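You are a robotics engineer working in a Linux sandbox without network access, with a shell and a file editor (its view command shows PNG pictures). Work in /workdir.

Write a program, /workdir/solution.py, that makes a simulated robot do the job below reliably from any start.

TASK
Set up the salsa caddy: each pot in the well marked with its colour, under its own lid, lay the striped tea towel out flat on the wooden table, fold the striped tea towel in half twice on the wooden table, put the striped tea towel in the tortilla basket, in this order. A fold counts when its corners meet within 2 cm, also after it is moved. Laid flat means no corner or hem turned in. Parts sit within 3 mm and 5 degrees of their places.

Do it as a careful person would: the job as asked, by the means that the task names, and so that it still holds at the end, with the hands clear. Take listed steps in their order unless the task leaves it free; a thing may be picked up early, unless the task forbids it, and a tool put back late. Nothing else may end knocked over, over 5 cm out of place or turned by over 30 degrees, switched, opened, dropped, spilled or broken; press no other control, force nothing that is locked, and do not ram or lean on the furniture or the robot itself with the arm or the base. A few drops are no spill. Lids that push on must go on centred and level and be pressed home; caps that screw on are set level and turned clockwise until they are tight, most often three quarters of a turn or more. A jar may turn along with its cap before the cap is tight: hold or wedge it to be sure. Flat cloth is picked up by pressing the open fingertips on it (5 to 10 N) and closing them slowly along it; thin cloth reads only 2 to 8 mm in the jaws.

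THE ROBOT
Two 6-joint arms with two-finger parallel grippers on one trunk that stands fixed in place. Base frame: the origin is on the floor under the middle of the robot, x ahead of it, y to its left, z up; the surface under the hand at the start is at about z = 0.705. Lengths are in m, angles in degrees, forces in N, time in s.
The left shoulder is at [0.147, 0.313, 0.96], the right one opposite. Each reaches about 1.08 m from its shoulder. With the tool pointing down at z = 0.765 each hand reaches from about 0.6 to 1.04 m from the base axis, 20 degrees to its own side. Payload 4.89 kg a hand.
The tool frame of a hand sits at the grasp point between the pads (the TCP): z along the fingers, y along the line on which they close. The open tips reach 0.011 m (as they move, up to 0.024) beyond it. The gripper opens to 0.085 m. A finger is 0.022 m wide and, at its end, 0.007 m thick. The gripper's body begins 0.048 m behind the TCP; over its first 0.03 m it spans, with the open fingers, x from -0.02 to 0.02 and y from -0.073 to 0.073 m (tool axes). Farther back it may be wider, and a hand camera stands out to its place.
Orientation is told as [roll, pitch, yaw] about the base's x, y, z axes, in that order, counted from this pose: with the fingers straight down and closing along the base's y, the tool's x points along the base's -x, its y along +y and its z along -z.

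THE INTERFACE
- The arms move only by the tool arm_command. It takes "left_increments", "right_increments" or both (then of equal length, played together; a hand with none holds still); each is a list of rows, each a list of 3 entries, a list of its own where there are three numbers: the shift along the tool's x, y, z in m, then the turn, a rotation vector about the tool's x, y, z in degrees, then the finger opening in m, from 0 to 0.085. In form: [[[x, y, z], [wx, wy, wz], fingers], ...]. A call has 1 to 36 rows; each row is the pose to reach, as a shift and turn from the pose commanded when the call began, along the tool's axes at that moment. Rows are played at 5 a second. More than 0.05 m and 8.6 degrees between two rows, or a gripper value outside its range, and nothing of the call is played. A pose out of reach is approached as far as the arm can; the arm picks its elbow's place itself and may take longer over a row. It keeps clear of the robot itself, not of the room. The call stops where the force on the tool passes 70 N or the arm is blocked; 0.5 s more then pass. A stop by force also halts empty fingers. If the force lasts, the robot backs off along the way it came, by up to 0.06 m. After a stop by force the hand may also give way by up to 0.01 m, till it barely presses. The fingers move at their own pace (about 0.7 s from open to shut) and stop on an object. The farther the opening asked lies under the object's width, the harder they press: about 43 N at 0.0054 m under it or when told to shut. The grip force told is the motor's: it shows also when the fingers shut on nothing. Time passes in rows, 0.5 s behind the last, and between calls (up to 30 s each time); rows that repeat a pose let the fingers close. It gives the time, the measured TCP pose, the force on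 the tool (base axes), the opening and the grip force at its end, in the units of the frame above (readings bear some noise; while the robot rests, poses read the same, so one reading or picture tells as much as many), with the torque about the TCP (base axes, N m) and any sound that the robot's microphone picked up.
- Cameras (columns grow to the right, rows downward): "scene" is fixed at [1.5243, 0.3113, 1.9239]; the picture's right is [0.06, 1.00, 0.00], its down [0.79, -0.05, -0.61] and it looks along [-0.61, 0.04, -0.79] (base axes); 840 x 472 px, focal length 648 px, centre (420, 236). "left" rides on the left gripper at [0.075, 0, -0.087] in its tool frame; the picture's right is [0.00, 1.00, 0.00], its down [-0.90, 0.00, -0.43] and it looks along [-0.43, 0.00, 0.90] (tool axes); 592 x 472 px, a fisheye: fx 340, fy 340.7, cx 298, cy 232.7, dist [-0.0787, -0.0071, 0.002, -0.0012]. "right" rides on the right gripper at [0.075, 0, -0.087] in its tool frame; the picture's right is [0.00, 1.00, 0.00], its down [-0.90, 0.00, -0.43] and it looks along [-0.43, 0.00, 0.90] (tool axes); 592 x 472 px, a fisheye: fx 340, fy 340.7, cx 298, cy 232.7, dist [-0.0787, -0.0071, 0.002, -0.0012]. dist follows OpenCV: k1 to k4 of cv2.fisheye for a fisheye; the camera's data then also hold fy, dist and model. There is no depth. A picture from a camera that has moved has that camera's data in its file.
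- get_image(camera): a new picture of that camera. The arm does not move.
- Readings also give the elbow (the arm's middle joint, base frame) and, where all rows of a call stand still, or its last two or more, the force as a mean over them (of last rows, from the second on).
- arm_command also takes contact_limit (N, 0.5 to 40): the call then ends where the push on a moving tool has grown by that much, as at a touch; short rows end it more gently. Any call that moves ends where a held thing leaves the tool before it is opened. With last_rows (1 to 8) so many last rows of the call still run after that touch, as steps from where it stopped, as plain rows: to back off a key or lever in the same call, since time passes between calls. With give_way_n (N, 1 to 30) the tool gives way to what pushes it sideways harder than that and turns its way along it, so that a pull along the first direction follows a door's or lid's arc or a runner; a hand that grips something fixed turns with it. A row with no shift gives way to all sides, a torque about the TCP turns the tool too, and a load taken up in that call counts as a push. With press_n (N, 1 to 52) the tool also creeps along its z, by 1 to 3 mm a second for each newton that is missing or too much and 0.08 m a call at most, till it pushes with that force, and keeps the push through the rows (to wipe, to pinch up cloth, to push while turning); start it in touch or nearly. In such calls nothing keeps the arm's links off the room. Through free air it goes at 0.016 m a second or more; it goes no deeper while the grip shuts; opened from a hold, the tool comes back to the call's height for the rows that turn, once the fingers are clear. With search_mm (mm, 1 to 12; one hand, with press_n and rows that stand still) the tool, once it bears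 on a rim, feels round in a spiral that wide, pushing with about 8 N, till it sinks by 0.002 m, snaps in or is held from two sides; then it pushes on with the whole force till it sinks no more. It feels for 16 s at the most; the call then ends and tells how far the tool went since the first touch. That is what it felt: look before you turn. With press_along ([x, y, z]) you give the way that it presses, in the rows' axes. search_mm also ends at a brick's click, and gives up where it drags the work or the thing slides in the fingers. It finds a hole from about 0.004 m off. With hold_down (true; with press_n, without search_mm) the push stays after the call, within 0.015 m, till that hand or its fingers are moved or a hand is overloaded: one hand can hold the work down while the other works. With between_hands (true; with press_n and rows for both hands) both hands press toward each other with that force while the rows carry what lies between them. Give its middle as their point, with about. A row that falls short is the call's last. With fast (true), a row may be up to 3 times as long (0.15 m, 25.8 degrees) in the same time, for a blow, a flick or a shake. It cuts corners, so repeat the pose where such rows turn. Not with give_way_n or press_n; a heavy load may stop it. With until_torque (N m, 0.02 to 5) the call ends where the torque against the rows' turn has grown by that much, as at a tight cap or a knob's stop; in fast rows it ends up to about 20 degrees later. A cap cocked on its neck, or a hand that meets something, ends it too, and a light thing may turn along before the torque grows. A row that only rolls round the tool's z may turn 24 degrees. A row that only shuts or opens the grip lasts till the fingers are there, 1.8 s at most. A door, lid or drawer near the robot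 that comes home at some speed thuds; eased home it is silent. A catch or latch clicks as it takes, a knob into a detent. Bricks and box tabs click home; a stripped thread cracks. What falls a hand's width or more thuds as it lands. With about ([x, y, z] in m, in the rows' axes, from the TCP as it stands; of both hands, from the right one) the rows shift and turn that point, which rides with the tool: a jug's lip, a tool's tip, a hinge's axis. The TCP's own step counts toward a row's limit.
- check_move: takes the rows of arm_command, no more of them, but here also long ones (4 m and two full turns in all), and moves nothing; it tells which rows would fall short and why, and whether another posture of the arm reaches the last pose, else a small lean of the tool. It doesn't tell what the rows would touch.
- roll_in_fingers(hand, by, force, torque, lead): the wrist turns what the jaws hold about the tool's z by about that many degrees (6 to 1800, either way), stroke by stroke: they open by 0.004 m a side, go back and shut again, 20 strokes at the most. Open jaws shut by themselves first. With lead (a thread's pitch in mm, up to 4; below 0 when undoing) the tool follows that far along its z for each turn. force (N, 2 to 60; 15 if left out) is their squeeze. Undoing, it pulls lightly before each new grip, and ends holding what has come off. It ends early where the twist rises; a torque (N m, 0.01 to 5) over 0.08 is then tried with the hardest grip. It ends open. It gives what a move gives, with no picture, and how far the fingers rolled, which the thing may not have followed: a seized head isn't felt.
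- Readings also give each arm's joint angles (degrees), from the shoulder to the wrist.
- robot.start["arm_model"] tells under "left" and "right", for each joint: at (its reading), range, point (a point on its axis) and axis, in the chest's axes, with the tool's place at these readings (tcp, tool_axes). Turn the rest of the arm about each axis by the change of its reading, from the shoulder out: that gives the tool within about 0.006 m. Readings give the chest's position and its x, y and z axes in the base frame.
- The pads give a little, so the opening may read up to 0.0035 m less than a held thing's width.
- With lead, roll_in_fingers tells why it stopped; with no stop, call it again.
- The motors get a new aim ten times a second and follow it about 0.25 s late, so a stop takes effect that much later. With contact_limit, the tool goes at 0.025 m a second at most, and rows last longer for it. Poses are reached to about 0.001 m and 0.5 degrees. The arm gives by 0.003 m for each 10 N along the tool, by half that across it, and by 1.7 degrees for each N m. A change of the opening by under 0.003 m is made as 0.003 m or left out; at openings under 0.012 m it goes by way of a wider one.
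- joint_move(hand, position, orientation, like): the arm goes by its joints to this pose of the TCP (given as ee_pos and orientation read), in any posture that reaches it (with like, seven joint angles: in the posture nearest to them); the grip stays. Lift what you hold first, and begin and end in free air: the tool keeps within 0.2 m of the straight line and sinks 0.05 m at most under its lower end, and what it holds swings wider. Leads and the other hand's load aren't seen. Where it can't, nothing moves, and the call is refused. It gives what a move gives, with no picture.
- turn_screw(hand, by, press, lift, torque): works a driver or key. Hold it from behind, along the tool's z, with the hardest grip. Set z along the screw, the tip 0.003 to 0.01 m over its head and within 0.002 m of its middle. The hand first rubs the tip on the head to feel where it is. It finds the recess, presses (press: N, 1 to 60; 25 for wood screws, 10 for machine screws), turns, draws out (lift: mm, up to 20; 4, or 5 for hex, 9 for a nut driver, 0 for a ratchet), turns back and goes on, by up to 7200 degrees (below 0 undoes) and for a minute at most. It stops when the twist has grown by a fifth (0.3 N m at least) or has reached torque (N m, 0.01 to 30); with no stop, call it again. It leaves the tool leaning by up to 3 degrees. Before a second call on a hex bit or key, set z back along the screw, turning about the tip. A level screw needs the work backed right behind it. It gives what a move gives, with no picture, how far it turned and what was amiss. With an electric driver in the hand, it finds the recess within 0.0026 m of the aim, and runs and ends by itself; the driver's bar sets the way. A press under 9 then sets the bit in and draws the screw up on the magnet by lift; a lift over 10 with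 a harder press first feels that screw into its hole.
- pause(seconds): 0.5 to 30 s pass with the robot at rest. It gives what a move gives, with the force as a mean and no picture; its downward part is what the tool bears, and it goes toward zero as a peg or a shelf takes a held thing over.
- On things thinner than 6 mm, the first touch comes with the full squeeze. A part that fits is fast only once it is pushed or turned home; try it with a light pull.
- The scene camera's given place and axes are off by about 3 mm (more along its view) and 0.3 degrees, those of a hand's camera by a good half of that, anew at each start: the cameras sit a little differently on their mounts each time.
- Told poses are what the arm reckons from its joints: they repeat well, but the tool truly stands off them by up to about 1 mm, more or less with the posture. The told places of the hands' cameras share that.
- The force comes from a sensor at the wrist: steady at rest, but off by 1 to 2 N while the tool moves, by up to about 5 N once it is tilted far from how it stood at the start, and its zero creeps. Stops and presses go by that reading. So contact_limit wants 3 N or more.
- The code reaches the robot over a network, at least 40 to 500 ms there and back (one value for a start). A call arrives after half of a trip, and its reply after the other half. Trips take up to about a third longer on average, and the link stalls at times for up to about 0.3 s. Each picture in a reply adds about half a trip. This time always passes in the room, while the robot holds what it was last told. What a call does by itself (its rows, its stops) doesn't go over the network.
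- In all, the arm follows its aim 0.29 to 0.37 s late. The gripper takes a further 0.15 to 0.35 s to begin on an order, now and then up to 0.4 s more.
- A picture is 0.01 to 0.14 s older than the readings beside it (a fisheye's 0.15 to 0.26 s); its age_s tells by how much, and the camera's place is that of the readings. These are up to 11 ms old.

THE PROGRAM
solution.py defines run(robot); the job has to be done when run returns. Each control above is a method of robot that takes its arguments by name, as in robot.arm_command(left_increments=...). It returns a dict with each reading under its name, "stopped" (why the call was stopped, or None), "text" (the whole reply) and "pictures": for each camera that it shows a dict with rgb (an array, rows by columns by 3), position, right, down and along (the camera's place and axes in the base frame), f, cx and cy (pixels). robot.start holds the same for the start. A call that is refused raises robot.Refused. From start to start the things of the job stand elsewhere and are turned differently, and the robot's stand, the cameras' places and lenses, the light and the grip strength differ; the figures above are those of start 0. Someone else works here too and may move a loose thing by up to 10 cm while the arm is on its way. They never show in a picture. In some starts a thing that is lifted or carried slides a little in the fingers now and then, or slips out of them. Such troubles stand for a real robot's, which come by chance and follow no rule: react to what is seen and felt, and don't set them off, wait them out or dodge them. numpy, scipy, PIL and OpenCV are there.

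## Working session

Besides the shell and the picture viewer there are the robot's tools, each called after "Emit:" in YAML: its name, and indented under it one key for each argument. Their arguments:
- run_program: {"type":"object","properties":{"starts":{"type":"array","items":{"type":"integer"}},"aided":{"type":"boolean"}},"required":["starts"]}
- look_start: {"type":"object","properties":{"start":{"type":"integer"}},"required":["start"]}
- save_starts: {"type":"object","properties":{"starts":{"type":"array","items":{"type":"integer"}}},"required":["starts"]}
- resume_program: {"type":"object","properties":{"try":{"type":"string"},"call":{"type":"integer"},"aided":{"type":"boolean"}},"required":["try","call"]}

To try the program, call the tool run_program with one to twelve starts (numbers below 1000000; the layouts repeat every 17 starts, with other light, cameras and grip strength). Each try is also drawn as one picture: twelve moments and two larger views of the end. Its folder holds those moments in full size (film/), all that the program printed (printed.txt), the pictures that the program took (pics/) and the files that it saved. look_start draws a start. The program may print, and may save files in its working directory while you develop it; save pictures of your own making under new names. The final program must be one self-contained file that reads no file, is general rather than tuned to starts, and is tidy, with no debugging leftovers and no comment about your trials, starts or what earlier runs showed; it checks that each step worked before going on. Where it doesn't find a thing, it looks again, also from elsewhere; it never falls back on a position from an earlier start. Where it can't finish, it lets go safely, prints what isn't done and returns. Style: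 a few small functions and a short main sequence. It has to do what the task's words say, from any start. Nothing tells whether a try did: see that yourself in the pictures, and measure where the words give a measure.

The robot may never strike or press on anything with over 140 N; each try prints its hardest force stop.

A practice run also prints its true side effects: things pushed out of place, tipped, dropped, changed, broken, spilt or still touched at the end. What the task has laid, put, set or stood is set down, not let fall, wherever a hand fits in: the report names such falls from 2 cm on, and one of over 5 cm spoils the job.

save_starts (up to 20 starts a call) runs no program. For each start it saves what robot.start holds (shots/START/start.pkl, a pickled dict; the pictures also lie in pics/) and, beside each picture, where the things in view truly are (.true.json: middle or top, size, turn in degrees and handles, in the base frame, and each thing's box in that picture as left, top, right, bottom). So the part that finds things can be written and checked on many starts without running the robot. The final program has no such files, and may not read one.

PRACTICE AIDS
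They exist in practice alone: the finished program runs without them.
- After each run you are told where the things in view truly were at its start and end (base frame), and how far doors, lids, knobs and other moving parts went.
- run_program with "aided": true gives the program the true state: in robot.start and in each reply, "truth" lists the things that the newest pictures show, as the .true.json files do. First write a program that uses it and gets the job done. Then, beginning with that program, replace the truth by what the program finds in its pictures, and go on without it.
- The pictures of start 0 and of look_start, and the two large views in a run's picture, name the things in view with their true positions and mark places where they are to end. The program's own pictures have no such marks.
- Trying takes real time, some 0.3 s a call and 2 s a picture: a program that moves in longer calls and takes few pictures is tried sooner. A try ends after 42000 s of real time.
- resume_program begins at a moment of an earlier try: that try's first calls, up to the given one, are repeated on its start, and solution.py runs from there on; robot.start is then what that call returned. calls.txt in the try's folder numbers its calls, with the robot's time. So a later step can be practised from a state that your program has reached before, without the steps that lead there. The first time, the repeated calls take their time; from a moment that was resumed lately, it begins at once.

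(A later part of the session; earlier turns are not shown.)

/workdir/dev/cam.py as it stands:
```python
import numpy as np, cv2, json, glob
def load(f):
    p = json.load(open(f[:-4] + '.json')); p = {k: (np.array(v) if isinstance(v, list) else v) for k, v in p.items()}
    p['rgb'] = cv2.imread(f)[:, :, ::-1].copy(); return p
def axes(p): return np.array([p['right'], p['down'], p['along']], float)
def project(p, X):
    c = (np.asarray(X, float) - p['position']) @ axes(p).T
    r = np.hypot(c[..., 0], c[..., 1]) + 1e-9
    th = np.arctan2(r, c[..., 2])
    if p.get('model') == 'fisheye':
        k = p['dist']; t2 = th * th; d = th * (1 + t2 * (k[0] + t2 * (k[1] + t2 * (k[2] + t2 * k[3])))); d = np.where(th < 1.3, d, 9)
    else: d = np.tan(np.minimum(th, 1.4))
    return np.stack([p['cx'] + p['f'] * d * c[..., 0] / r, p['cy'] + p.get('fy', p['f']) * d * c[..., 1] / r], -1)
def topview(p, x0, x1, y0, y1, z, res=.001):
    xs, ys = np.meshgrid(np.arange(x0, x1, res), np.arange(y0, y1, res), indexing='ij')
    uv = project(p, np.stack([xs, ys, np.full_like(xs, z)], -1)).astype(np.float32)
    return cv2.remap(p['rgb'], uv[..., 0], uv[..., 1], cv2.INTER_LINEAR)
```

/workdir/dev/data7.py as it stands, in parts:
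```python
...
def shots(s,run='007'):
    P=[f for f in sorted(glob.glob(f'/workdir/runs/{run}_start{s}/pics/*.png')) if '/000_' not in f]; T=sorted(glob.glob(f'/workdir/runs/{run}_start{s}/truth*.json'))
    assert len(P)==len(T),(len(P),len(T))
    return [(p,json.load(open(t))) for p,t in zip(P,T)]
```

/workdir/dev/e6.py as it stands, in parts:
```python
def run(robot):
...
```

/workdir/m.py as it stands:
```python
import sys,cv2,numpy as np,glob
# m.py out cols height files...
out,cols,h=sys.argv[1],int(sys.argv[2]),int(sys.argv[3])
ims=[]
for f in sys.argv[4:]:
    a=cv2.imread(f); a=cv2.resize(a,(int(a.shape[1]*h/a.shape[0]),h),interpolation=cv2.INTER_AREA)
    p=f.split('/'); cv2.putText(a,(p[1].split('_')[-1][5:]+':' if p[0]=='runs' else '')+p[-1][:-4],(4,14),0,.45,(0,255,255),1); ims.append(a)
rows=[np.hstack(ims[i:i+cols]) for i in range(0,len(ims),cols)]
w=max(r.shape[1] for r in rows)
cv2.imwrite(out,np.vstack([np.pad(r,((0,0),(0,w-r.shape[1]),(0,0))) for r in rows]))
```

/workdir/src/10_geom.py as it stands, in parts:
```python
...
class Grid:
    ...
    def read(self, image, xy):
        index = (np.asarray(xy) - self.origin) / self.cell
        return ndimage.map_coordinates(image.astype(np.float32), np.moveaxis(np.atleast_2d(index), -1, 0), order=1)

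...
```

```bash
cd /workdir && ls && ls src dev && cat src/10_geom.py src/20_arms.py
```

```text
build.py
dev
m.py
mock.py
montage.py
pics
runs
shots
solution.py
src
start0
t1.py
t2.py
tr.py
viz
dev:
base.py
cam.py
data7.py
e1.py
e2.py
e3.py
e4.py
e6.py
flat.py
kin.py
log.py
old_cloth.py

src:
10_geom.py
20_arms.py
30_ware.py
"""Set up the salsa caddy, then spread, fold and stow the striped tea towel."""
from collections import namedtuple
from itertools import product

import cv2
import numpy as np
from scipy import ndimage
from scipy.optimize import least_squares
from scipy.spatial.transform import Rotation

SIDE = {'left': 1, 'right': -1}
UP = np.array([0.0, 0.0, 1.0])


class GiveUp(Exception):
    """A step cannot be finished."""


# ---------------------------------------------------------------- geometry

def unit(v):
    return np.asarray(v, float) / (np.linalg.norm(v) + 1e-12)


def heading(v):
    return float(np.degrees(np.arctan2(v[1], v[0])))


def ray(angle):
    return np.array([np.cos(np.radians(angle)), np.sin(np.radians(angle))])


def wrap(angle, period=360.0, middle=0.0):
    return (angle - middle + period / 2) % period - period / 2 + middle


def at(xy, z):
    return np.array([xy[0], xy[1], z], float)


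def turn(rotation_vector):
    return Rotation.from_rotvec(rotation_vector, degrees=True).as_matrix()


def lean_between(a, b):
    """The shortest turn from one direction to another, as a rotation vector."""
    return unit(np.cross(a, b)) * np.degrees(np.arctan2(np.linalg.norm(np.cross(a, b)), np.dot(a, b)))


def tool(yaw=0.0, roll=0.0, pitch=0.0):
    """Tool axes for an orientation as the robot tells it."""
    return Rotation.from_euler('xyz', [roll, pitch, yaw], degrees=True).as_matrix() @ np.diag([-1.0, 1.0, -1.0])


def project(picture, points):
    """Pixels (column, row) of points of the base frame."""
    axes = np.array([picture['right'], picture['down'], picture['along']], float)
    local = (np.asarray(points, float) - picture['position']) @ axes.T
    across = np.hypot(local[..., 0], local[..., 1]) + 1e-9
    angle = np.minimum(np.arctan2(across, local[..., 2]), 1.35)
    if picture.get('model') == 'fisheye':
        radius = angle * np.polyval([*picture['dist'][::-1], 1.0], angle ** 2)
    else:
        radius = np.tan(angle)
    return np.stack([picture['cx'] + picture['f'] * radius * local[..., 0] / across,
                     picture['cy'] + picture.get('fy', picture['f']) * radius * local[..., 1] / across], -1)


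def onto_level(picture, points, z):
    """Where the lines of sight through some points meet the level z."""
    eye = np.array(picture['position'], float)
    return eye[:2] + (points[..., :2] - eye[:2]) * ((z - eye[2]) / (points[..., 2:] - eye[2]))


def unhidden(picture, pixels):
    """Which pixels show the room rather than the camera's rim or the open fingers."""
    u, v = pixels[..., 0], pixels[..., 1]
    rows, columns = picture['rgb'].shape[:2]
    inside = (u > 1) & (v > 1) & (u < columns - 2) & (v < rows - 2)
    if picture.get('model') != 'fisheye':
        return inside
    u, v = np.abs(u - picture['cx']), v - picture['cy']
    return inside & (np.hypot(u, v) < 292) & ((v < 34) | ((u < 88) & (v < 170)) | (v < 34 + 0.9 * (u - 160)) & (v < 95))


def sample(picture, points):
    """Colours that a picture shows at a sheet of points, and where it shows any."""
    pixels = project(picture, points).astype(np.float32)
    colours = cv2.remap(picture['rgb'], pixels[..., 0], pixels[..., 1], cv2.INTER_LINEAR)
    return colours.astype(np.float32) + 1, unhidden(picture, pixels)


class Grid:
    """A level raster: rows run along x, columns along y."""

    def __init__(self, x, y, cell):
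        self.cell, self.origin = cell, np.array([x[0], y[0]])
        self.xy = np.stack(np.meshgrid(np.arange(*x, cell), np.arange(*y, cell), indexing='ij'), -1)

    @classmethod
    def around(cls, xy, half, cell):
        return cls((xy[0] - half, xy[0] + half), (xy[1] - half, xy[1] + half), cell)

    def points(self, z):
        return np.dstack([self.xy, np.full(self.xy.shape[:2], z)])

    def read(self, image, xy):
        index = (np.asarray(xy) - self.origin) / self.cell
        return ndimage.map_coordinates(image.astype(np.float32), np.moveaxis(np.atleast_2d(index), -1, 0), order=1)

    def depth(self, mask):
        """The distance to the mask's border, negative outside it."""
        inside, outside = (cv2.distanceTransform(np.pad(m, 1, constant_values=edge).astype(np.uint8), cv2.DIST_L2, 5)
                           for m, edge in ((mask, False), (~mask, True)))
        return (np.where(inside > 0, inside - 0.5, 0.5 - outside))[1:-1, 1:-1] * self.cell

    def border(self, mask):
        """Points along the mask's outer borders."""
        contours, _ = cv2.findContours(mask.astype(np.uint8), cv2.RETR_EXTERNAL, cv2.CHAIN_APPROX_NONE)
        return self.origin + np.vstack([c[:, 0, ::-1] for c in contours] + [np.zeros((0, 2))]) * self.cell

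    def morph(self, mask, operation, diameter):
        size = int(round(diameter / self.cell)) | 1
        kernel = cv2.getStructuringElement(cv2.MORPH_ELLIPSE, (size, size))
        padded = np.pad(mask.astype(np.uint8), size)
        return cv2.morphologyEx(padded, operation, kernel)[size:-size, size:-size] > 0


def parts(mask):
    labels, count = ndimage.label(mask)
    return [labels == k for k in range(1, count + 1)]


def biggest(mask, weight=None):
    """The connected part of a mask that has the most weight."""
    labels, count = ndimage.label(mask)
    if not count:
        return mask
    return labels == 1 + np.argmax(ndimage.sum(mask if weight is None else weight, labels, range(1, count + 1)))


# ---------------------------------------------------------------- the arms

OPEN = 0.085
To = namedtuple('To', 'position yaw opening lean', defaults=(None, None, None, None))
To.__doc__ = """A waypoint. What is None stays as it is; without a lean the hand leans just enough to reach."""


def lean_to_reach(hand, position):
    """The least outward lean (a rotation vector) that brings a position within the arm's reach."""
    outward = position[:2] - (0.06, 0.42 * SIDE[hand])
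    radius = np.sqrt(max(outward @ outward - 0.134 ** 2, 0))
    for angle in range(0, 61):
        cos, sin = ray(angle)
        if np.hypot(radius - 0.242 * sin - 0.1 * cos, position[2] + 0.242 * cos - 0.1 * sin - 0.96) < 0.785:
            break
    return angle * at(ray(heading(outward) - 90), 0)


class Arms:
    """Plays waypoints on one arm or both and keeps the latest readings."""

    def __init__(self, robot):
        self.robot, self.now, self.aim = robot, dict(robot.start), {}
        for hand in SIDE:
            self.aim[hand] = self.measured(hand, min(self.opening(hand), OPEN))

    def position(self, hand):
        return np.array(self.now[hand + '_ee_pos'], float)

    def force(self, hand):
        return np.array(self.now[hand + '_ft_force'], float)

    def opening(self, hand):
        return self.now[hand + '_opening']

    def axes(self, hand):
        roll, pitch, yaw = self.now[hand + '_orientation']
        return tool(yaw, roll, pitch)

    def measured(self, hand, opening):
        """The pose that the arm must be aiming at, from where it stands and how hard it pushes."""
        axes = self.axes(hand)
        lean = lean_between(-UP, axes[:, 2])
        push = max(0.0, -self.force(hand) @ axes[:, 2])
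        position = self.position(hand) + axes[:, 2] * 0.0003 * push * (push > 2.5)
        return To(position, wrap(heading(turn(-lean) @ -axes[:, 0]), middle=30), opening, lean)

    def rows(self, ways, step):
        """The same number of poses for each hand, so that the hands pass their waypoints together."""
        rows, last = {hand: [] for hand in ways}, {hand: self.aim[hand] for hand in ways}
        for index in range(max(map(len, ways.values()))):
            goals, count = {}, 1
            for hand, way in ways.items():
                goal, old = way[index] if index < len(way) else To(), last[hand]
                if goal.position is not None and goal.lean is None:
                    goal = goal._replace(lean=lean_to_reach(hand, np.asarray(goal.position)))
                goals[hand] = goal = To(*(o if g is None else np.asarray(g, float) for o, g in zip(old, goal)))
                angle = np.hypot(goal.yaw - old.yaw, np.linalg.norm(goal.lean - old.lean))
                count = max(count, int(np.ceil(max(np.linalg.norm(goal.position - old.position) / step, angle / 8))))
            for hand, goal in goals.items():
                rows[hand] += [To(*(o + (g - o) * k / count for o, g in zip(last[hand], goal)))
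                               for k in range(1, count + 1)]
            last = goals
        return rows

    def increments(self, hand, poses):
        start = self.aim[hand]
        back = (turn(start.lean) @ tool(start.yaw)).T
        return [[(back @ (pose.position - start.position)).tolist(),
                 Rotation.from_matrix(back @ turn(pose.lean) @ tool(pose.yaw)).as_rotvec(degrees=True).tolist(),
                 float(np.clip(pose.opening, 0, OPEN))] for pose in poses]

    def move(self, ways, step=0.045, **options):
        """Play {hand: waypoints}; tells why the move stopped early, if it did."""
        rows = self.rows(ways, step)
        for first in range(0, max(map(len, rows.values())), 36):
            part = {hand: poses[first:first + 36] for hand, poses in rows.items()}
            reply = self.robot.arm_command(**{hand + '_increments': self.increments(hand, poses)
                                              for hand, poses in part.items()}, **options)
            self.now.update(reply)
            for hand, poses in part.items():
                found = self.measured(hand, poses[-1].opening)
                astray = np.linalg.norm(found.position - poses[-1].position) > 0.0025
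                self.aim[hand] = found if astray or reply['stopped'] or 'press_n' in options else poses[-1]
            if reply['stopped']:
                return reply['stopped']
        return None

    def above(self, hand, rise, opening=None):
        """The waypoint straight above the hand."""
        aim = self.aim[hand]
        return To(aim.position + rise * UP, aim.yaw, opening, aim.lean)

    def picture(self, hand):
        reply = self.robot.get_image(camera=hand)
        self.now.update(reply)
        return reply['pictures'][hand]
```

```bash
cd /workdir && cat src/30_ware.py t2.py dev/log.py dev/data7.py dev/e6.py
```

```text
# ---------------------------------------------------------------- seeing the caddy, pots and lids

TABLE = 0.705
COLOURS = ('red', 'yellow', 'green')
CADDY_TOP, WELL_FLOOR, WELL_RADIUS, WELL_SPACING, LABEL_TO_WELL = TABLE + 0.024, TABLE + 0.012, 0.0277, 0.07, 0.0425
POT_HEIGHT, POT_BORE = 0.048, 0.0235
RINGS = {'pot': ((-0.024, 0.0265), (0.024, 0.027)),                 # (height above the middle, radius)
         'lid': ((-0.0145, 0.0228), (-0.0082, 0.027), (-0.0052, 0.027), (0.0145, 0.0075))}
AROUND = ray(np.arange(0, 360, 6)).T
Ware = namedtuple('Ware', 'kind colour middle axis')


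def tint(rgb, colour):
    """How strongly pixels show a colour; about 0 for wood and white, 0.3 and more for the glazes."""
    r, g, b = np.moveaxis(ndimage.gaussian_filter(rgb, (0.7, 0.7, 0)), -1, 0)
    strength = {'red': r - g - 1.5 * np.abs(g - b), 'green': 1.3 * np.minimum(g - r, g - b),
                'yellow': g - b - np.maximum(0.8 * (r - g), 3 * (g - r))}[colour]
    return np.maximum(strength / (np.maximum(r, g) + 12), 0)


def find_wells(picture, grid):
    """The middle of each colour's well and the direction from its label to it, from the row of labels."""
    rgb, seen = sample(picture, grid.points(CADDY_TOP))
    labels = {colour: [] for colour in COLOURS}
    for colour in COLOURS:
        for part in parts(grid.morph(grid.morph(seen & (tint(rgb, colour) > 0.24), cv2.MORPH_CLOSE, 0.004), cv2.MORPH_OPEN, 0.003)):
            middle, sides, _ = cv2.minAreaRect(np.float32(grid.xy[part]))
            if 0.04 < max(sides) < 0.06 and 0.009 < min(sides) < 0.024:
                labels[colour].append(np.array(middle))
    for row in map(np.array, product(*labels.values())):
        middle = row.mean(0)
        along = np.linalg.svd(row - middle)[2][0]
        places = np.sort((row - middle) @ along)
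        if np.abs(np.diff(places) - WELL_SPACING).max() < 0.006 and np.ptp((row - middle) @ ray(heading(along) + 90)) < 0.006:
            across = ray(heading(along) + 90)
            darker = [np.median(grid.read(rgb.sum(-1), row + side * 0.045 * across)) for side in (1, -1)]
            across *= 1 if darker[0] < darker[1] else -1
            return dict(zip(COLOURS, row + LABEL_TO_WELL * across)), across
    return None


def find_mouth(picture, near, z, radius, reach=0.012):
    """The middle of a round opening that is darker than its rim, or None."""
    grid = Grid.around(near, radius + reach + 0.004, 0.0004)
    shade = ndimage.gaussian_filter(np.log(sample(picture, grid.points(z))[0].sum(-1) + 30), 1.0)
    trials = Grid.around(near, reach, 0.0008).xy.reshape(-1, 2)
    for spread in (0.0012, 0.0004):
        inner, outer = (grid.read(shade, trials[:, None] + (radius + side * 0.001) * AROUND) for side in (-1, 1))
        scores = np.tanh((outer - inner) / 0.25).mean(1)
        best = trials[np.argmax(scores)]
        trials = Grid.around(best, spread, spread / 6).xy.reshape(-1, 2)
    return best if scores.max() > 0.3 else None


def outline(picture, ware):
    """Border points of a pot's or lid's colour, on the level of its middle."""
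    grid = Grid.around(ware.middle, 0.065, 0.0005)
    rgb, seen = sample(picture, grid.points(ware.middle[2]))
    strength, beyond = tint(rgb, ware.colour), outside(picture, ware, grid.xy[::4, ::4], ware.middle[2])
    own, other = np.percentile(strength[::4, ::4][beyond < -0.003], 35), np.median(strength[::4, ::4][beyond > 0.008])
    mask = grid.morph(grid.morph(strength > max((own + other) / 2, 0.12), cv2.MORPH_CLOSE, 0.002), cv2.MORPH_OPEN, 0.002)
    return grid.border(mask)[::3]


def outside(picture, ware, xy, z):
    """How far points of the level z lie outside the silhouette of a pot or lid."""
    circle = at(AROUND.T, np.zeros(len(AROUND))).T @ turn(lean_between(UP, ware.axis)).T
    rings = np.vstack([ware.middle + height * ware.axis + radius * circle for height, radius in RINGS[ware.kind]])
    return (xy @ AROUND.T - (onto_level(picture, rings, z) @ AROUND.T).max(0)).max(-1)


def fit(ware, pictures, shift=0.01, tilt=20.0):
    """The pose that suits the outlines best, and the share of the silhouettes that they confirm."""
    z, basis = ware.middle[2], turn(lean_between(UP, ware.axis))
    borders = [outline(picture, ware) for picture in pictures]

    def posed(x):
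        return ware._replace(middle=ware.middle + x[:3] / 1000, axis=basis @ turn([x[3], x[4], 0]) @ UP)

    def misses(x, points):
        distances = np.concatenate([outside(picture, posed(x), p, z) for picture, p in zip(pictures, points)])
        return np.r_[np.arctan(distances / (2 * scale)) * 2 * scale / 0.002, x[:3] / 1000 / shift, x[3:] / tilt]

    x = np.zeros(5)
    for scale in (0.004, 0.0015, 0.0006):
        points = [b[np.abs(outside(picture, posed(x), b, z)) < 3 * scale] for picture, b in zip(pictures, borders)]
        x = least_squares(misses, x, args=(points,), max_nfev=12, xtol=1e-3, ftol=1e-3, diff_step=None).x
    shares = []
    for picture, border in zip(pictures, borders):
        offsets = border[np.abs(outside(picture, posed(x), border, z)) < 0.0013] - onto_level(picture, posed(x).middle, z)
        shares.append(len(np.unique(np.argmax(offsets @ AROUND.T, -1))) / len(AROUND))
    return posed(x), min(shares)


def find_ware(picture, grid):
    """All pots and lids that a picture shows, roughly placed."""
    z = TABLE + 0.03
    rgb, seen = sample(picture, grid.points(z))
    found = []
    for colour in COLOURS:
        mask = ndimage.binary_fill_holes(grid.morph(seen & (tint(rgb, colour) > 0.24), cv2.MORPH_CLOSE, 0.008))
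        depth = grid.depth(mask)
        while depth.max() > 0.016:
            xy = grid.xy[depth > depth.max() - 0.003]
            xy = xy[np.linalg.norm(xy - grid.xy[np.unravel_index(depth.argmax(), depth.shape)], axis=1) < 0.02].mean(0)
            distance = np.linalg.norm(grid.xy - xy, axis=-1)
            brightness = rgb.max(-1)[mask & (distance < 0.03)]
            hollow = np.mean(brightness < 0.6 * np.percentile(brightness, 90)) > 0.15
            found.append(Ware('pot' if hollow else 'lid', colour, at(onto_level(picture, at(xy, z), z if hollow else z - 0.008), z if hollow else z - 0.008), UP))
            depth[distance < 0.042] = 0
    return found
import sys,time,glob; sys.path.insert(0,'dev')
from data7 import *
exec(''.join(open(f).read() for f in sorted(glob.glob('src/*.py'))))
np.set_printoptions(precision=1,suppress=True,linewidth=200)
def tr(T,w): return min((t for t in T if t['name']=='salsa '+w.kind),key=lambda t:np.linalg.norm(t['centre']-w.middle))
def tl(w): return np.degrees(np.arccos(w.axis[2]))
for s in STARTS:
    S=shots(s); print('==',s)
    for k in (0,3):
        p=load(S[k][0]); T=S[k][1]; g=Grid((.3,1.),(.25,1.),.0015); c=np.array([t for t in T if t['name']=='salsa caddy'][0]['centre'])
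        t0=time.time(); W=find_wells(p,g); F=find_ware(p,g)
        print(' wells',W and ((np.array(list(W[0].values()))-c[:2]-[[.0075,-.07],[.0075,0],[.0075,.07]])*1000).ravel(), 'mouth',W and [None if m is None else ((m-c[:2]-[.0075,d])*1000).round(1).tolist() for m,d in zip([find_mouth(p,w,CADDY_TOP,WELL_RADIUS) for w in W[0].values()],(-.07,0,.07))],len(F),round(time.time()-t0,1))
    for k in range(6):
        q=load(S[4+3*k][0]); T=S[4+3*k][1]; kind=('pot','lid')[k>2]; col=('yellow','green','red','green','red','yellow')[k]
        w=[w for w in F if w[:2]==(kind,col)]
        if len(w)!=1: print('  MISSING',kind,col,len(w)); continue
        t0=time.time(); a,sa=fit(w[0],[p]); b,sb=fit(a,[q]); d,sd=fit(b,[p,q]); t=tr(T,b)
        print(f'  {kind} {col:6s} tilt {t["tilt"]:2d}',*[f'| {(e.middle-t["centre"])*1000} {tl(e):.0f}@{heading(e.axis):.0f} {sh:.2f}' for e,sh in ((a,sa),(b,sb),(d,sd))],round(time.time()-t0,1))


import builtins, os, time
START = int(os.getcwd().split('start')[-1].split('_')[0]) if 'start' in os.getcwd().split('/')[-1] else -1
def print(*a):
    with open('log.txt', 'a') as f: builtins.print(*a, file=f)
def r3(v, n=3): return np.round(np.asarray(v, float), n).tolist()
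class Logged:
    def __init__(s, r): s.r = r; s.start = r.start; s.Refused = r.Refused; s.truth = {}; s.n = 0; s.last = None; s.t0 = time.time(); s.keep(r.start)
    def keep(s, r):
        if 'truth' in r: s.truth = r['truth']
    def things(s, n): return [t for t in s.truth if t['name'] == n]
    def tell(s):
        for t in s.things('striped tea towel'):
            line = f"   TOWEL {t['own_corners']} open {t['lies_open']} top {t['top_z']}".replace(', ', ',')
            if line != s.last: print(line); s.last = line
    def __getattr__(s, name):
        def call(**k):
            r = getattr(s.r, name)(**k); s.n += 1; s.keep(r)
            if name == 'get_image':
                print(f"#{s.n} PIC {k['camera']}")
                if 'truth' in r:
                    import json; json.dump(r['truth'], open(f'truth{s.n:03d}.json', 'w'))
            else:
                for h in SIDE:
                    if h + '_increments' in k or name != 'arm_command':
                        o = {a: b for a, b in k.items() if 'incr' not in a}
                        print(f"#{s.n} t={r['t']:.0f}/{time.time()-s.t0:.0f} {h[0]} {r[h+'_ee_pos']} o={r[h+'_orientation']} F={r[h+'_ft_force']} w={r[h+'_opening']} g={r[h+'_grasp_force']} {o or ''} {(r['stopped'] or '')[:150]}".replace(', ', ','))
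            s.text = r.get('text'); s.tell()
            return r
        return call
import glob,json,re,numpy as np,sys
sys.path.insert(0,'/workdir/dev')
from cam import load
STARTS=(0,1,2,5,8,10,11,13,14,7)
def shots(s,run='007'):
    P=[f for f in sorted(glob.glob(f'/workdir/runs/{run}_start{s}/pics/*.png')) if '/000_' not in f]; T=sorted(glob.glob(f'/workdir/runs/{run}_start{s}/truth*.json'))
    assert len(P)==len(T),(len(P),len(T))
    return [(p,json.load(open(t))) for p,t in zip(P,T)]

def run(robot):
    robot = Logged(robot); a = Arms(robot); L = 'left'
    tx, ty, _ = robot.things('wooden table')[0]['top']; ex = tx - .35
    a.move({L: [To([.525, .45, 1.15], 0, OPEN)], 'right': [To([.45, -.25, 1.1], 0)]}); a.picture(L)
    a.move({L: [To([ex + .175, ty + .25, 1.16], 0)]}); a.picture(L)
    a.move({L: [To([ex + .42, ty + .33, 1.05], 0)]}); a.picture(L)
    a.move({L: [To([ex + .25, ty + .66, 1.0], 0)]}); a.picture(L)
    cad = np.array(robot.things('salsa caddy')[0]['centre'])
    wells = [cad[:2] + (.0075, d) for d in (-.07, 0, .07)]
    pots = sorted(robot.things('salsa pot'), key=lambda t: t['centre'][1]); lids = sorted(robot.things('salsa lid'), key=lambda t: t['centre'][1])
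    def show(n):
        for t in robot.things(n): print('     ', n, t['centre'], t['tilt'], t['foot_top_z'])
    def nearest(n, c): return min(robot.things(n), key=lambda t: np.linalg.norm(np.array(t['centre'])[:2] - c[:2]))
    Y = 90 if START % 2 else -90
    for k, (t, w) in enumerate(zip(pots, (1, 2, 0))):
        c = np.array(t['centre']); yaw = 0 if t['tilt'] > 3 else Y
        print('POT', k, t)
        a.move({L: [To(at(c, .86), yaw, OPEN)]}); a.picture(L)
        c = np.array(nearest('salsa pot', c)['centre']); print('   now', c)
        a.move({L: [To(at(c, .80)), To(at(c, c[2] + .02))]}, step=.025)
        a.move({L: [To(opening=.048)] * 2})
        a.move({L: [a.above(L, .02), To(at(c, .83)), To(at(wells[w], .82), Y)]}, step=.03); a.picture(L); show('salsa pot')
        off = ray(70 * START) * (.000, .001, .002)[k]; print('   off', off)
        held = np.array(nearest('salsa pot', at(wells[w], 0))['centre']) - a.position(L)
        a.move({L: [To(at(wells[w] + off - held[:2], .729 + .024 + .006 - held[2]))]}, step=.02)
        a.move({L: [a.above(L, -.035)]}, step=.005, contact_limit=6); show('salsa pot')
        if a.position(L)[2] + held[2] > .745:
            a.move({L: [To()] * 2}, press_n=12, search_mm=4); print(robot.text[-400:]); show('salsa pot')
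        a.move({L: [To(opening=.068), a.above(L, .10), To(opening=OPEN)]}, step=.03); a.picture(L); show('salsa pot')
    for k, (t, w) in enumerate(zip(lids, (2, 0, 1))):
        c = np.array(t['centre']); yaw = 0 if t['tilt'] > 3 else Y
        print('LID', k, t)
        a.move({L: [To(at(c, .85), yaw, OPEN)]}); a.picture(L)
        c = np.array(nearest('salsa lid', c)['centre']); print('   now', c)
        a.move({L: [To(at(c, .79), None, .05), To(at(c, c[2] + .026))]}, step=.025)
        a.move({L: [To(opening=.008)] * 2})
        a.move({L: [a.above(L, .02), To(at(c, .84)), To(at(wells[w], .84), Y)]}, step=.03); a.picture(L); show('salsa lid')
        off = ray(70 * START) * (.000, .001, .002)[k]; print('   off', off)
        held = np.array(nearest('salsa lid', at(wells[w], 0))['centre']) - a.position(L)
        a.move({L: [To(at(wells[w] + off - held[:2], .785 - held[2]))]}, step=.02)
        a.move({L: [a.above(L, -.03)]}, step=.005, contact_limit=5); show('salsa lid')
        a.move({L: [To(opening=.04), a.above(L, .08), To(opening=OPEN)]}, step=.03); a.picture(L); show('salsa lid')
    a.move({L: [To([ex + .2, ty + .66, .95], 0)]}); a.picture(L)
```

```bash
cd /workdir && python3 - <<'E'
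import re
s=open('t2.py').read()
s=s.replace("c=np.array([t for t in T if t['name']=='salsa caddy'][0]['centre'])","c=np.array([t for TT in [T]+[x[1] for x in S] for t in TT if t['name']=='salsa caddy'][0]['centre'])")
open('t2.py','w').write(s)
E
python3 t2.py
```

```text
== 0
 wells None mouth None 6 0.2
 wells None mouth None 6 0.2
  pot yellow tilt  0 | [-3.7  1.4  2.1] 4@-31 1.00 | [-0.3  2.2  0.4] 1@76 0.87 | [-1.3  0.3 -2.7] 5@-25 0.92 0.1
  pot green  tilt  0 | [-0.9  0.9 -4.9] 2@-126 0.87 | [-1.3 -4.  -7.3] 13@88 0.98 | [-0.9 -0.1 -5.7] 3@103 0.68 0.1
  pot red    tilt 15 | [  2.7   4.1 -11.6] 16@88 0.82 | [ 1.4  0.5 -6.9] 15@82 0.77 | [-0.1  1.8 -6.3] 10@76 0.62 0.1
  lid green  tilt  0 | [-1.5 -0.  -3.6] 4@-11 0.85 | [-0.6  0.2 -5.5] 2@-95 1.00 | [-0.9 -0.7 -9.6] 3@102 0.87 0.1
  lid red    tilt  0 | [ 0.1  0.2 -8.8] 7@-6 1.00 | [-0.7 -0.4 -5.5] 4@-73 1.00 | [-0.3 -0.2 -6.8] 5@-16 1.00 0.1
  lid yellow tilt  0 | [-2.1 -0.6  0.3] 2@47 1.00 | [-0.1  0.  -4. ] 3@-68 0.98 | [-0.7  0.3 -4.4] 1@-83 0.95 0.1
== 1
 wells None mouth None 5 0.2
 wells None mouth None 5 0.2
  pot yellow tilt  0 | [-5.1 -0.2  6.7] 2@-45 1.00 | [ 0.5 -2.4  3.5] 2@-60 0.92 | [-1.5 -1.3  1. ] 6@-22 0.75 0.1
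  pot green  tilt  0 | [ 0.3 -0.8 -5.5] 2@-166 0.75 | [-0.4  4.1 -6.6] 13@-82 0.87 | [ 0.4 -0.  -6.1] 3@-105 0.57 0.1
  pot red    tilt  0 | [ 1.5  1.8 -7.9] 1@-123 0.67 | [ -0.2   6.2 -10.6] 13@-87 0.92 | [ 1.   3.4 -7.7] 8@-98 0.57 0.1
  lid green  tilt 22 | [-1.  -2.6 -6.8] 23@-88 1.00 | [-1.2 -0.3 -3.1] 24@-88 0.98 | [-2.1 -0.8 -0.4] 26@-86 0.98 0.1
  lid red    tilt  0 | [-0.9 -1.3 -7.2] 4@-27 1.00 | [ 0.8 -1.2 -1.1] 2@98 1.00 | [-1.9 -2.1 -7. ] 14@-132 0.67 0.1
  MISSING lid yellow 0
== 2
 wells None mouth None 6 0.2
 wells None mouth None 5 0.2
  pot yellow tilt 16 | [-3.5  0.5  3.2] 17@-80 0.98 | [-0.7 -1.6 -0.4] 16@-82 1.00 | [-0.7 -1.6 -1.5] 17@-79 0.78 0.1
  pot green  tilt  0 | [  2.5  -0.4 -11.2] 1@167 0.73 | [ 0.1 -5.7 -8.2] 10@92 0.87 | [ 0.1 -1.9 -6.4] 3@106 0.60 0.1
  pot red    tilt  0 | [  3.6   2.  -13.2] 2@-114 0.65 | [ 0.8 -5.6 -8.7] 9@95 0.88 | [ 0.2 -2.5 -6.2] 6@87 0.55 0.1
  MISSING lid green 0
  lid red    tilt  0 | [  0.1   0.2 -10.6] 5@47 1.00 | [ 0.2 -2.5 -5.9] 5@-73 1.00 | [ 0.  -1.8 -5.7] 4@-44 0.82 0.1
  lid yellow tilt 15 | [-0.1  1.  -9.3] 14@90 0.95 | [-1.3  0.5  0.4] 17@91 0.98 | [-0.5  0.  -5. ] 16@108 0.65 0.1
== 5
 wells None mouth None 5 0.2
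 wells None mouth None 5 0.2
  pot yellow tilt  0 | [-0.9 -1.9  2.8] 3@-28 1.00 | [-1.1 -0.3 -1.1] 0@179 1.00 | [-1.  -1.9  2.6] 1@-67 0.92 0.1
  pot green  tilt  0 | [ 4.4 -2.1 -7.7] 2@160 0.82 | [-0.5  2.9 -5.4] 7@-95 0.75 | [ 1.  -1.6 -1. ] 4@-156 0.32 0.1
  pot red    tilt 19 | [  6.2   2.9 -13.7] 20@92 0.80 | [  6.5   1.8 -12. ] 14@132 0.73 | [  4.7   1.  -10.1] 15@111 0.63 0.1
  MISSING lid green 0
  lid red    tilt  0 | [ 1.  -0.9 -8.7] 2@142 1.00 | [-0.2  1.1 -3.3] 4@80 1.00 | [0.3 0.1 0.3] 8@58 0.93 0.1
  lid yellow tilt 21 | [ 0.4 -1.2 -1.1] 23@89 0.95 | [-1.1  0.2  2.2] 22@88 0.98 | [ 0.7 -0.3 -3.4] 22@93 0.90 0.1
== 8
 wells None mouth None 5 0.2
 wells None mouth None 6 0.2
  pot yellow tilt  0 | [-3.3 -0.5  4.4] 1@5 1.00 | [-0.5  1.6  3.8] 1@104 0.93 | [-0.6 -0.9  0. ] 1@-90 0.85 0.1
  pot green  tilt  0 | [ 3.1  1.3 -7.6] 2@-158 0.73 | [-0.3 -2.1 -2.5] 9@94 0.93 | [ 0.6 -0.7 -2.9] 5@131 0.67 0.1
  pot red    tilt  0 | [ 3.   2.8 -6.4] 5@37 0.77 | [0.1 0.7 0.7] 2@176 0.88 | [-0.3 -0.2 -0.5] 2@96 0.68 0.1
  lid green  tilt  0 | [-0.4 -2.3 -2.5] 5@-50 0.97 | [-0.2  0.5 -1.7] 2@-76 0.97 | [-0.2 -2.1 -4.6] 4@-77 0.82 0.1
  lid red    tilt  0 | [-0.4 -0.7 -3.9] 3@-50 1.00 | [-0.1  0.5  0.4] 3@-72 1.00 | [-0.4 -0.2 -3.7] 2@54 1.00 0.1
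  lid yellow tilt  0 | [-1.3 -0.3  1.8] 5@5 0.88 | [-0.4  0.8  0.1] 3@-57 0.97 | [-0.6  0.4 -2. ] 2@-36 0.88 0.1
== 10
 wells None mouth None 6 0.2
 wells None mouth None 5 0.2
  MISSING pot yellow 0
  pot green  tilt  0 | [  5.6  -2.  -15. ] 3@142 0.82 | [-0.7 -4.1 -6.8] 10@90 0.98 | [ 1.2 -2.1 -7.3] 6@156 0.65 0.1
  pot red    tilt  0 | [ 2.4  0.1 -8.8] 1@150 0.75 | [-2.5 -1.8 -5.6] 6@91 0.83 | [-0.5 -0.4 -5.3] 5@-175 0.55 0.1
  lid green  tilt 22 | [  2.6  -6.1 -16.9] 24@-88 0.95 | [  3.   -0.6 -10.7] 23@-87 0.98 | [ 0.6 -1.8 -4.1] 29@-84 0.68 0.1
  lid red    tilt  0 | [ 0.8 -1.3 -6.8] 6@6 1.00 | [-2.2  0.2 -3.9] 4@-70 1.00 | [ 0.5 -1.7 -7. ] 9@-26 0.73 0.1
  lid yellow tilt  0 | [ 0.3  1.3 -9.1] 2@52 1.00 | [-1.7  1.  -5.5] 3@-23 0.97 | [-0.6  0.6 -6.4] 4@5 0.98 0.1
== 11
 wells None mouth None 3 0.2
 wells None mouth None 6 0.2
  MISSING pot yellow 0
  pot green  tilt  0 | [  5.7   3.5 -10.9] 6@-164 0.65 | [ 1.   8.6 -9.7] 14@-88 0.87 | [ 2.7  5.  -6.8] 8@-116 0.50 0.1
  pot red    tilt  0 | [  4.5   7.4 -10.5] 1@24 0.72 | [ -1.2   9.1 -10.8] 14@-83 0.95 | [ 1.3  5.  -4.5] 3@-129 0.25 0.1
  lid green  tilt  0 | [ 1.2 -0.7 -8.3] 4@-33 0.97 | [ 2.2  1.5 -3.3] 4@68 1.00 | [ 1.2  0.4 -5.3] 4@-69 0.83 0.1
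  lid red    tilt  0 | [ 0.8  2.3 -7.5] 2@-32 0.98 | [-0.   1.3 -1.2] 4@70 1.00 | [ 0.3  2.2 -5.2] 3@-15 0.98 0.1
  MISSING lid yellow 2
== 13
 wells None mouth None 5 0.2
 wells None mouth None 5 0.2
  pot yellow tilt 14 | [-2.7  1.7  4.5] 16@-88 1.00 | [ 0.4 -0.5 -0.4] 15@-88 1.00 | [ 0.1 -0.5 -0.3] 15@-87 0.93 0.1
  pot green  tilt  0 | [  7.1   0.3 -13.9] 2@-170 0.68 | [ 0.9  7.1 -5.8] 13@-98 0.92 | [ 1.2  3.4 -3.9] 11@-114 0.48 0.1
  pot red    tilt 13 | [ 5.4  4.  -9.6] 13@84 0.78 | [ 2.8  0.7 -5.4] 12@90 0.78 | [ 3.6  2.1 -6.2] 7@108 0.72 0.1
  lid green  tilt  0 | [  2.4  -2.9 -11.7] 6@-67 0.97 | [ 0.7  3.1 -6.8] 3@39 1.00 | [ 2.1  1.3 -3.3] 10@9 0.80 0.1
  lid red    tilt  0 | [  3.3   0.7 -11. ] 3@19 1.00 | [ 0.1  2.2 -4.2] 4@68 1.00 | [ 1.2  1.6 -1.2] 9@45 0.90 0.1
  MISSING lid yellow 0
== 14
 wells None mouth None 3 0.2
 wells None mouth None 5 0.2
  pot yellow tilt  0 | [ 0.  -2.1  1.5] 1@67 0.90 | [-1.3 -1.1  1. ] 3@97 1.00 | [-0.7 -1.3  2. ] 2@126 0.88 0.1
  pot green  tilt  0 | [  6.   -1.9 -11.3] 2@-159 0.67 | [-0.9 -6.2 -4.3] 12@100 0.93 | [ 0.4 -4.1 -1.7] 8@129 0.48 0.1
  pot red    tilt 17 | [ 2.8 -0.8 -4.7] 14@84 0.72 | [ 3.2 -2.2 -4.9] 16@83 0.73 | [ 2.1 -1.5 -3.4] 13@86 0.70 0.1
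  MISSING lid green 0
  lid red    tilt  0 | [ 3.  -2.4 -8.1] 5@-10 1.00 | [-2.2 -1.9 -5.1] 3@-46 1.00 | [ 1.4 -3.4 -2.9] 11@-51 0.38 0.1
  lid yellow tilt 20 | [ 3.   1.3 -9.1] 21@87 0.97 | [ 0.9 -1.3 -2.6] 22@88 0.95 | [ 1.1 -1.1 -2.3] 23@85 0.95 0.1
== 7
 wells None mouth None 6 0.2
 wells None mouth None 5 0.2
  pot yellow tilt  0 | [-3.2 -1.5  2.4] 1@107 1.00 | [ 1.4 -1.4 -3.1] 1@-108 0.98 | [-0.2 -2.6 -2. ] 4@-3 0.77 0.1
  pot green  tilt  0 | [  4.1  -1.7 -11.4] 3@-175 0.73 | [  0.7   5.5 -10.3] 13@-85 0.88 | [ 1.8 -0.8 -7.5] 5@-137 0.52 0.1
  pot red    tilt  0 | [  4.8   1.8 -12.5] 1@-67 0.70 | [ -0.3   5.4 -12.9] 11@-87 1.00 | [ 1.9  0.4 -7.3] 3@-115 0.28 0.1
  lid green  tilt  0 | [ 1.5 -4.3 -8.5] 6@-43 1.00 | [ 1.6 -0.1 -3.6] 4@83 1.00 | [ 0.9 -3.  -4.4] 7@-77 0.75 0.1
  lid red    tilt  0 | [-0.8 -1.5 -9.3] 3@-160 1.00 | [ 1.9 -1.4 -1.7] 6@77 1.00 | [-1.8 -2.6 -9. ] 16@-138 0.65 0.1
  MISSING lid yellow 0
```

```bash
cd /workdir && python3 - <<'E'
import sys; sys.path.insert(0,'dev')
from data7 import *
import subprocess
fs=[]
for s in (0,11,13):
    S=shots(s); fs+= [S[3][0],S[7][0],S[10][0]]
subprocess.run(['python3','m.py','viz/a.png','3','472']+fs)
E
```

```text
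(no output)
```

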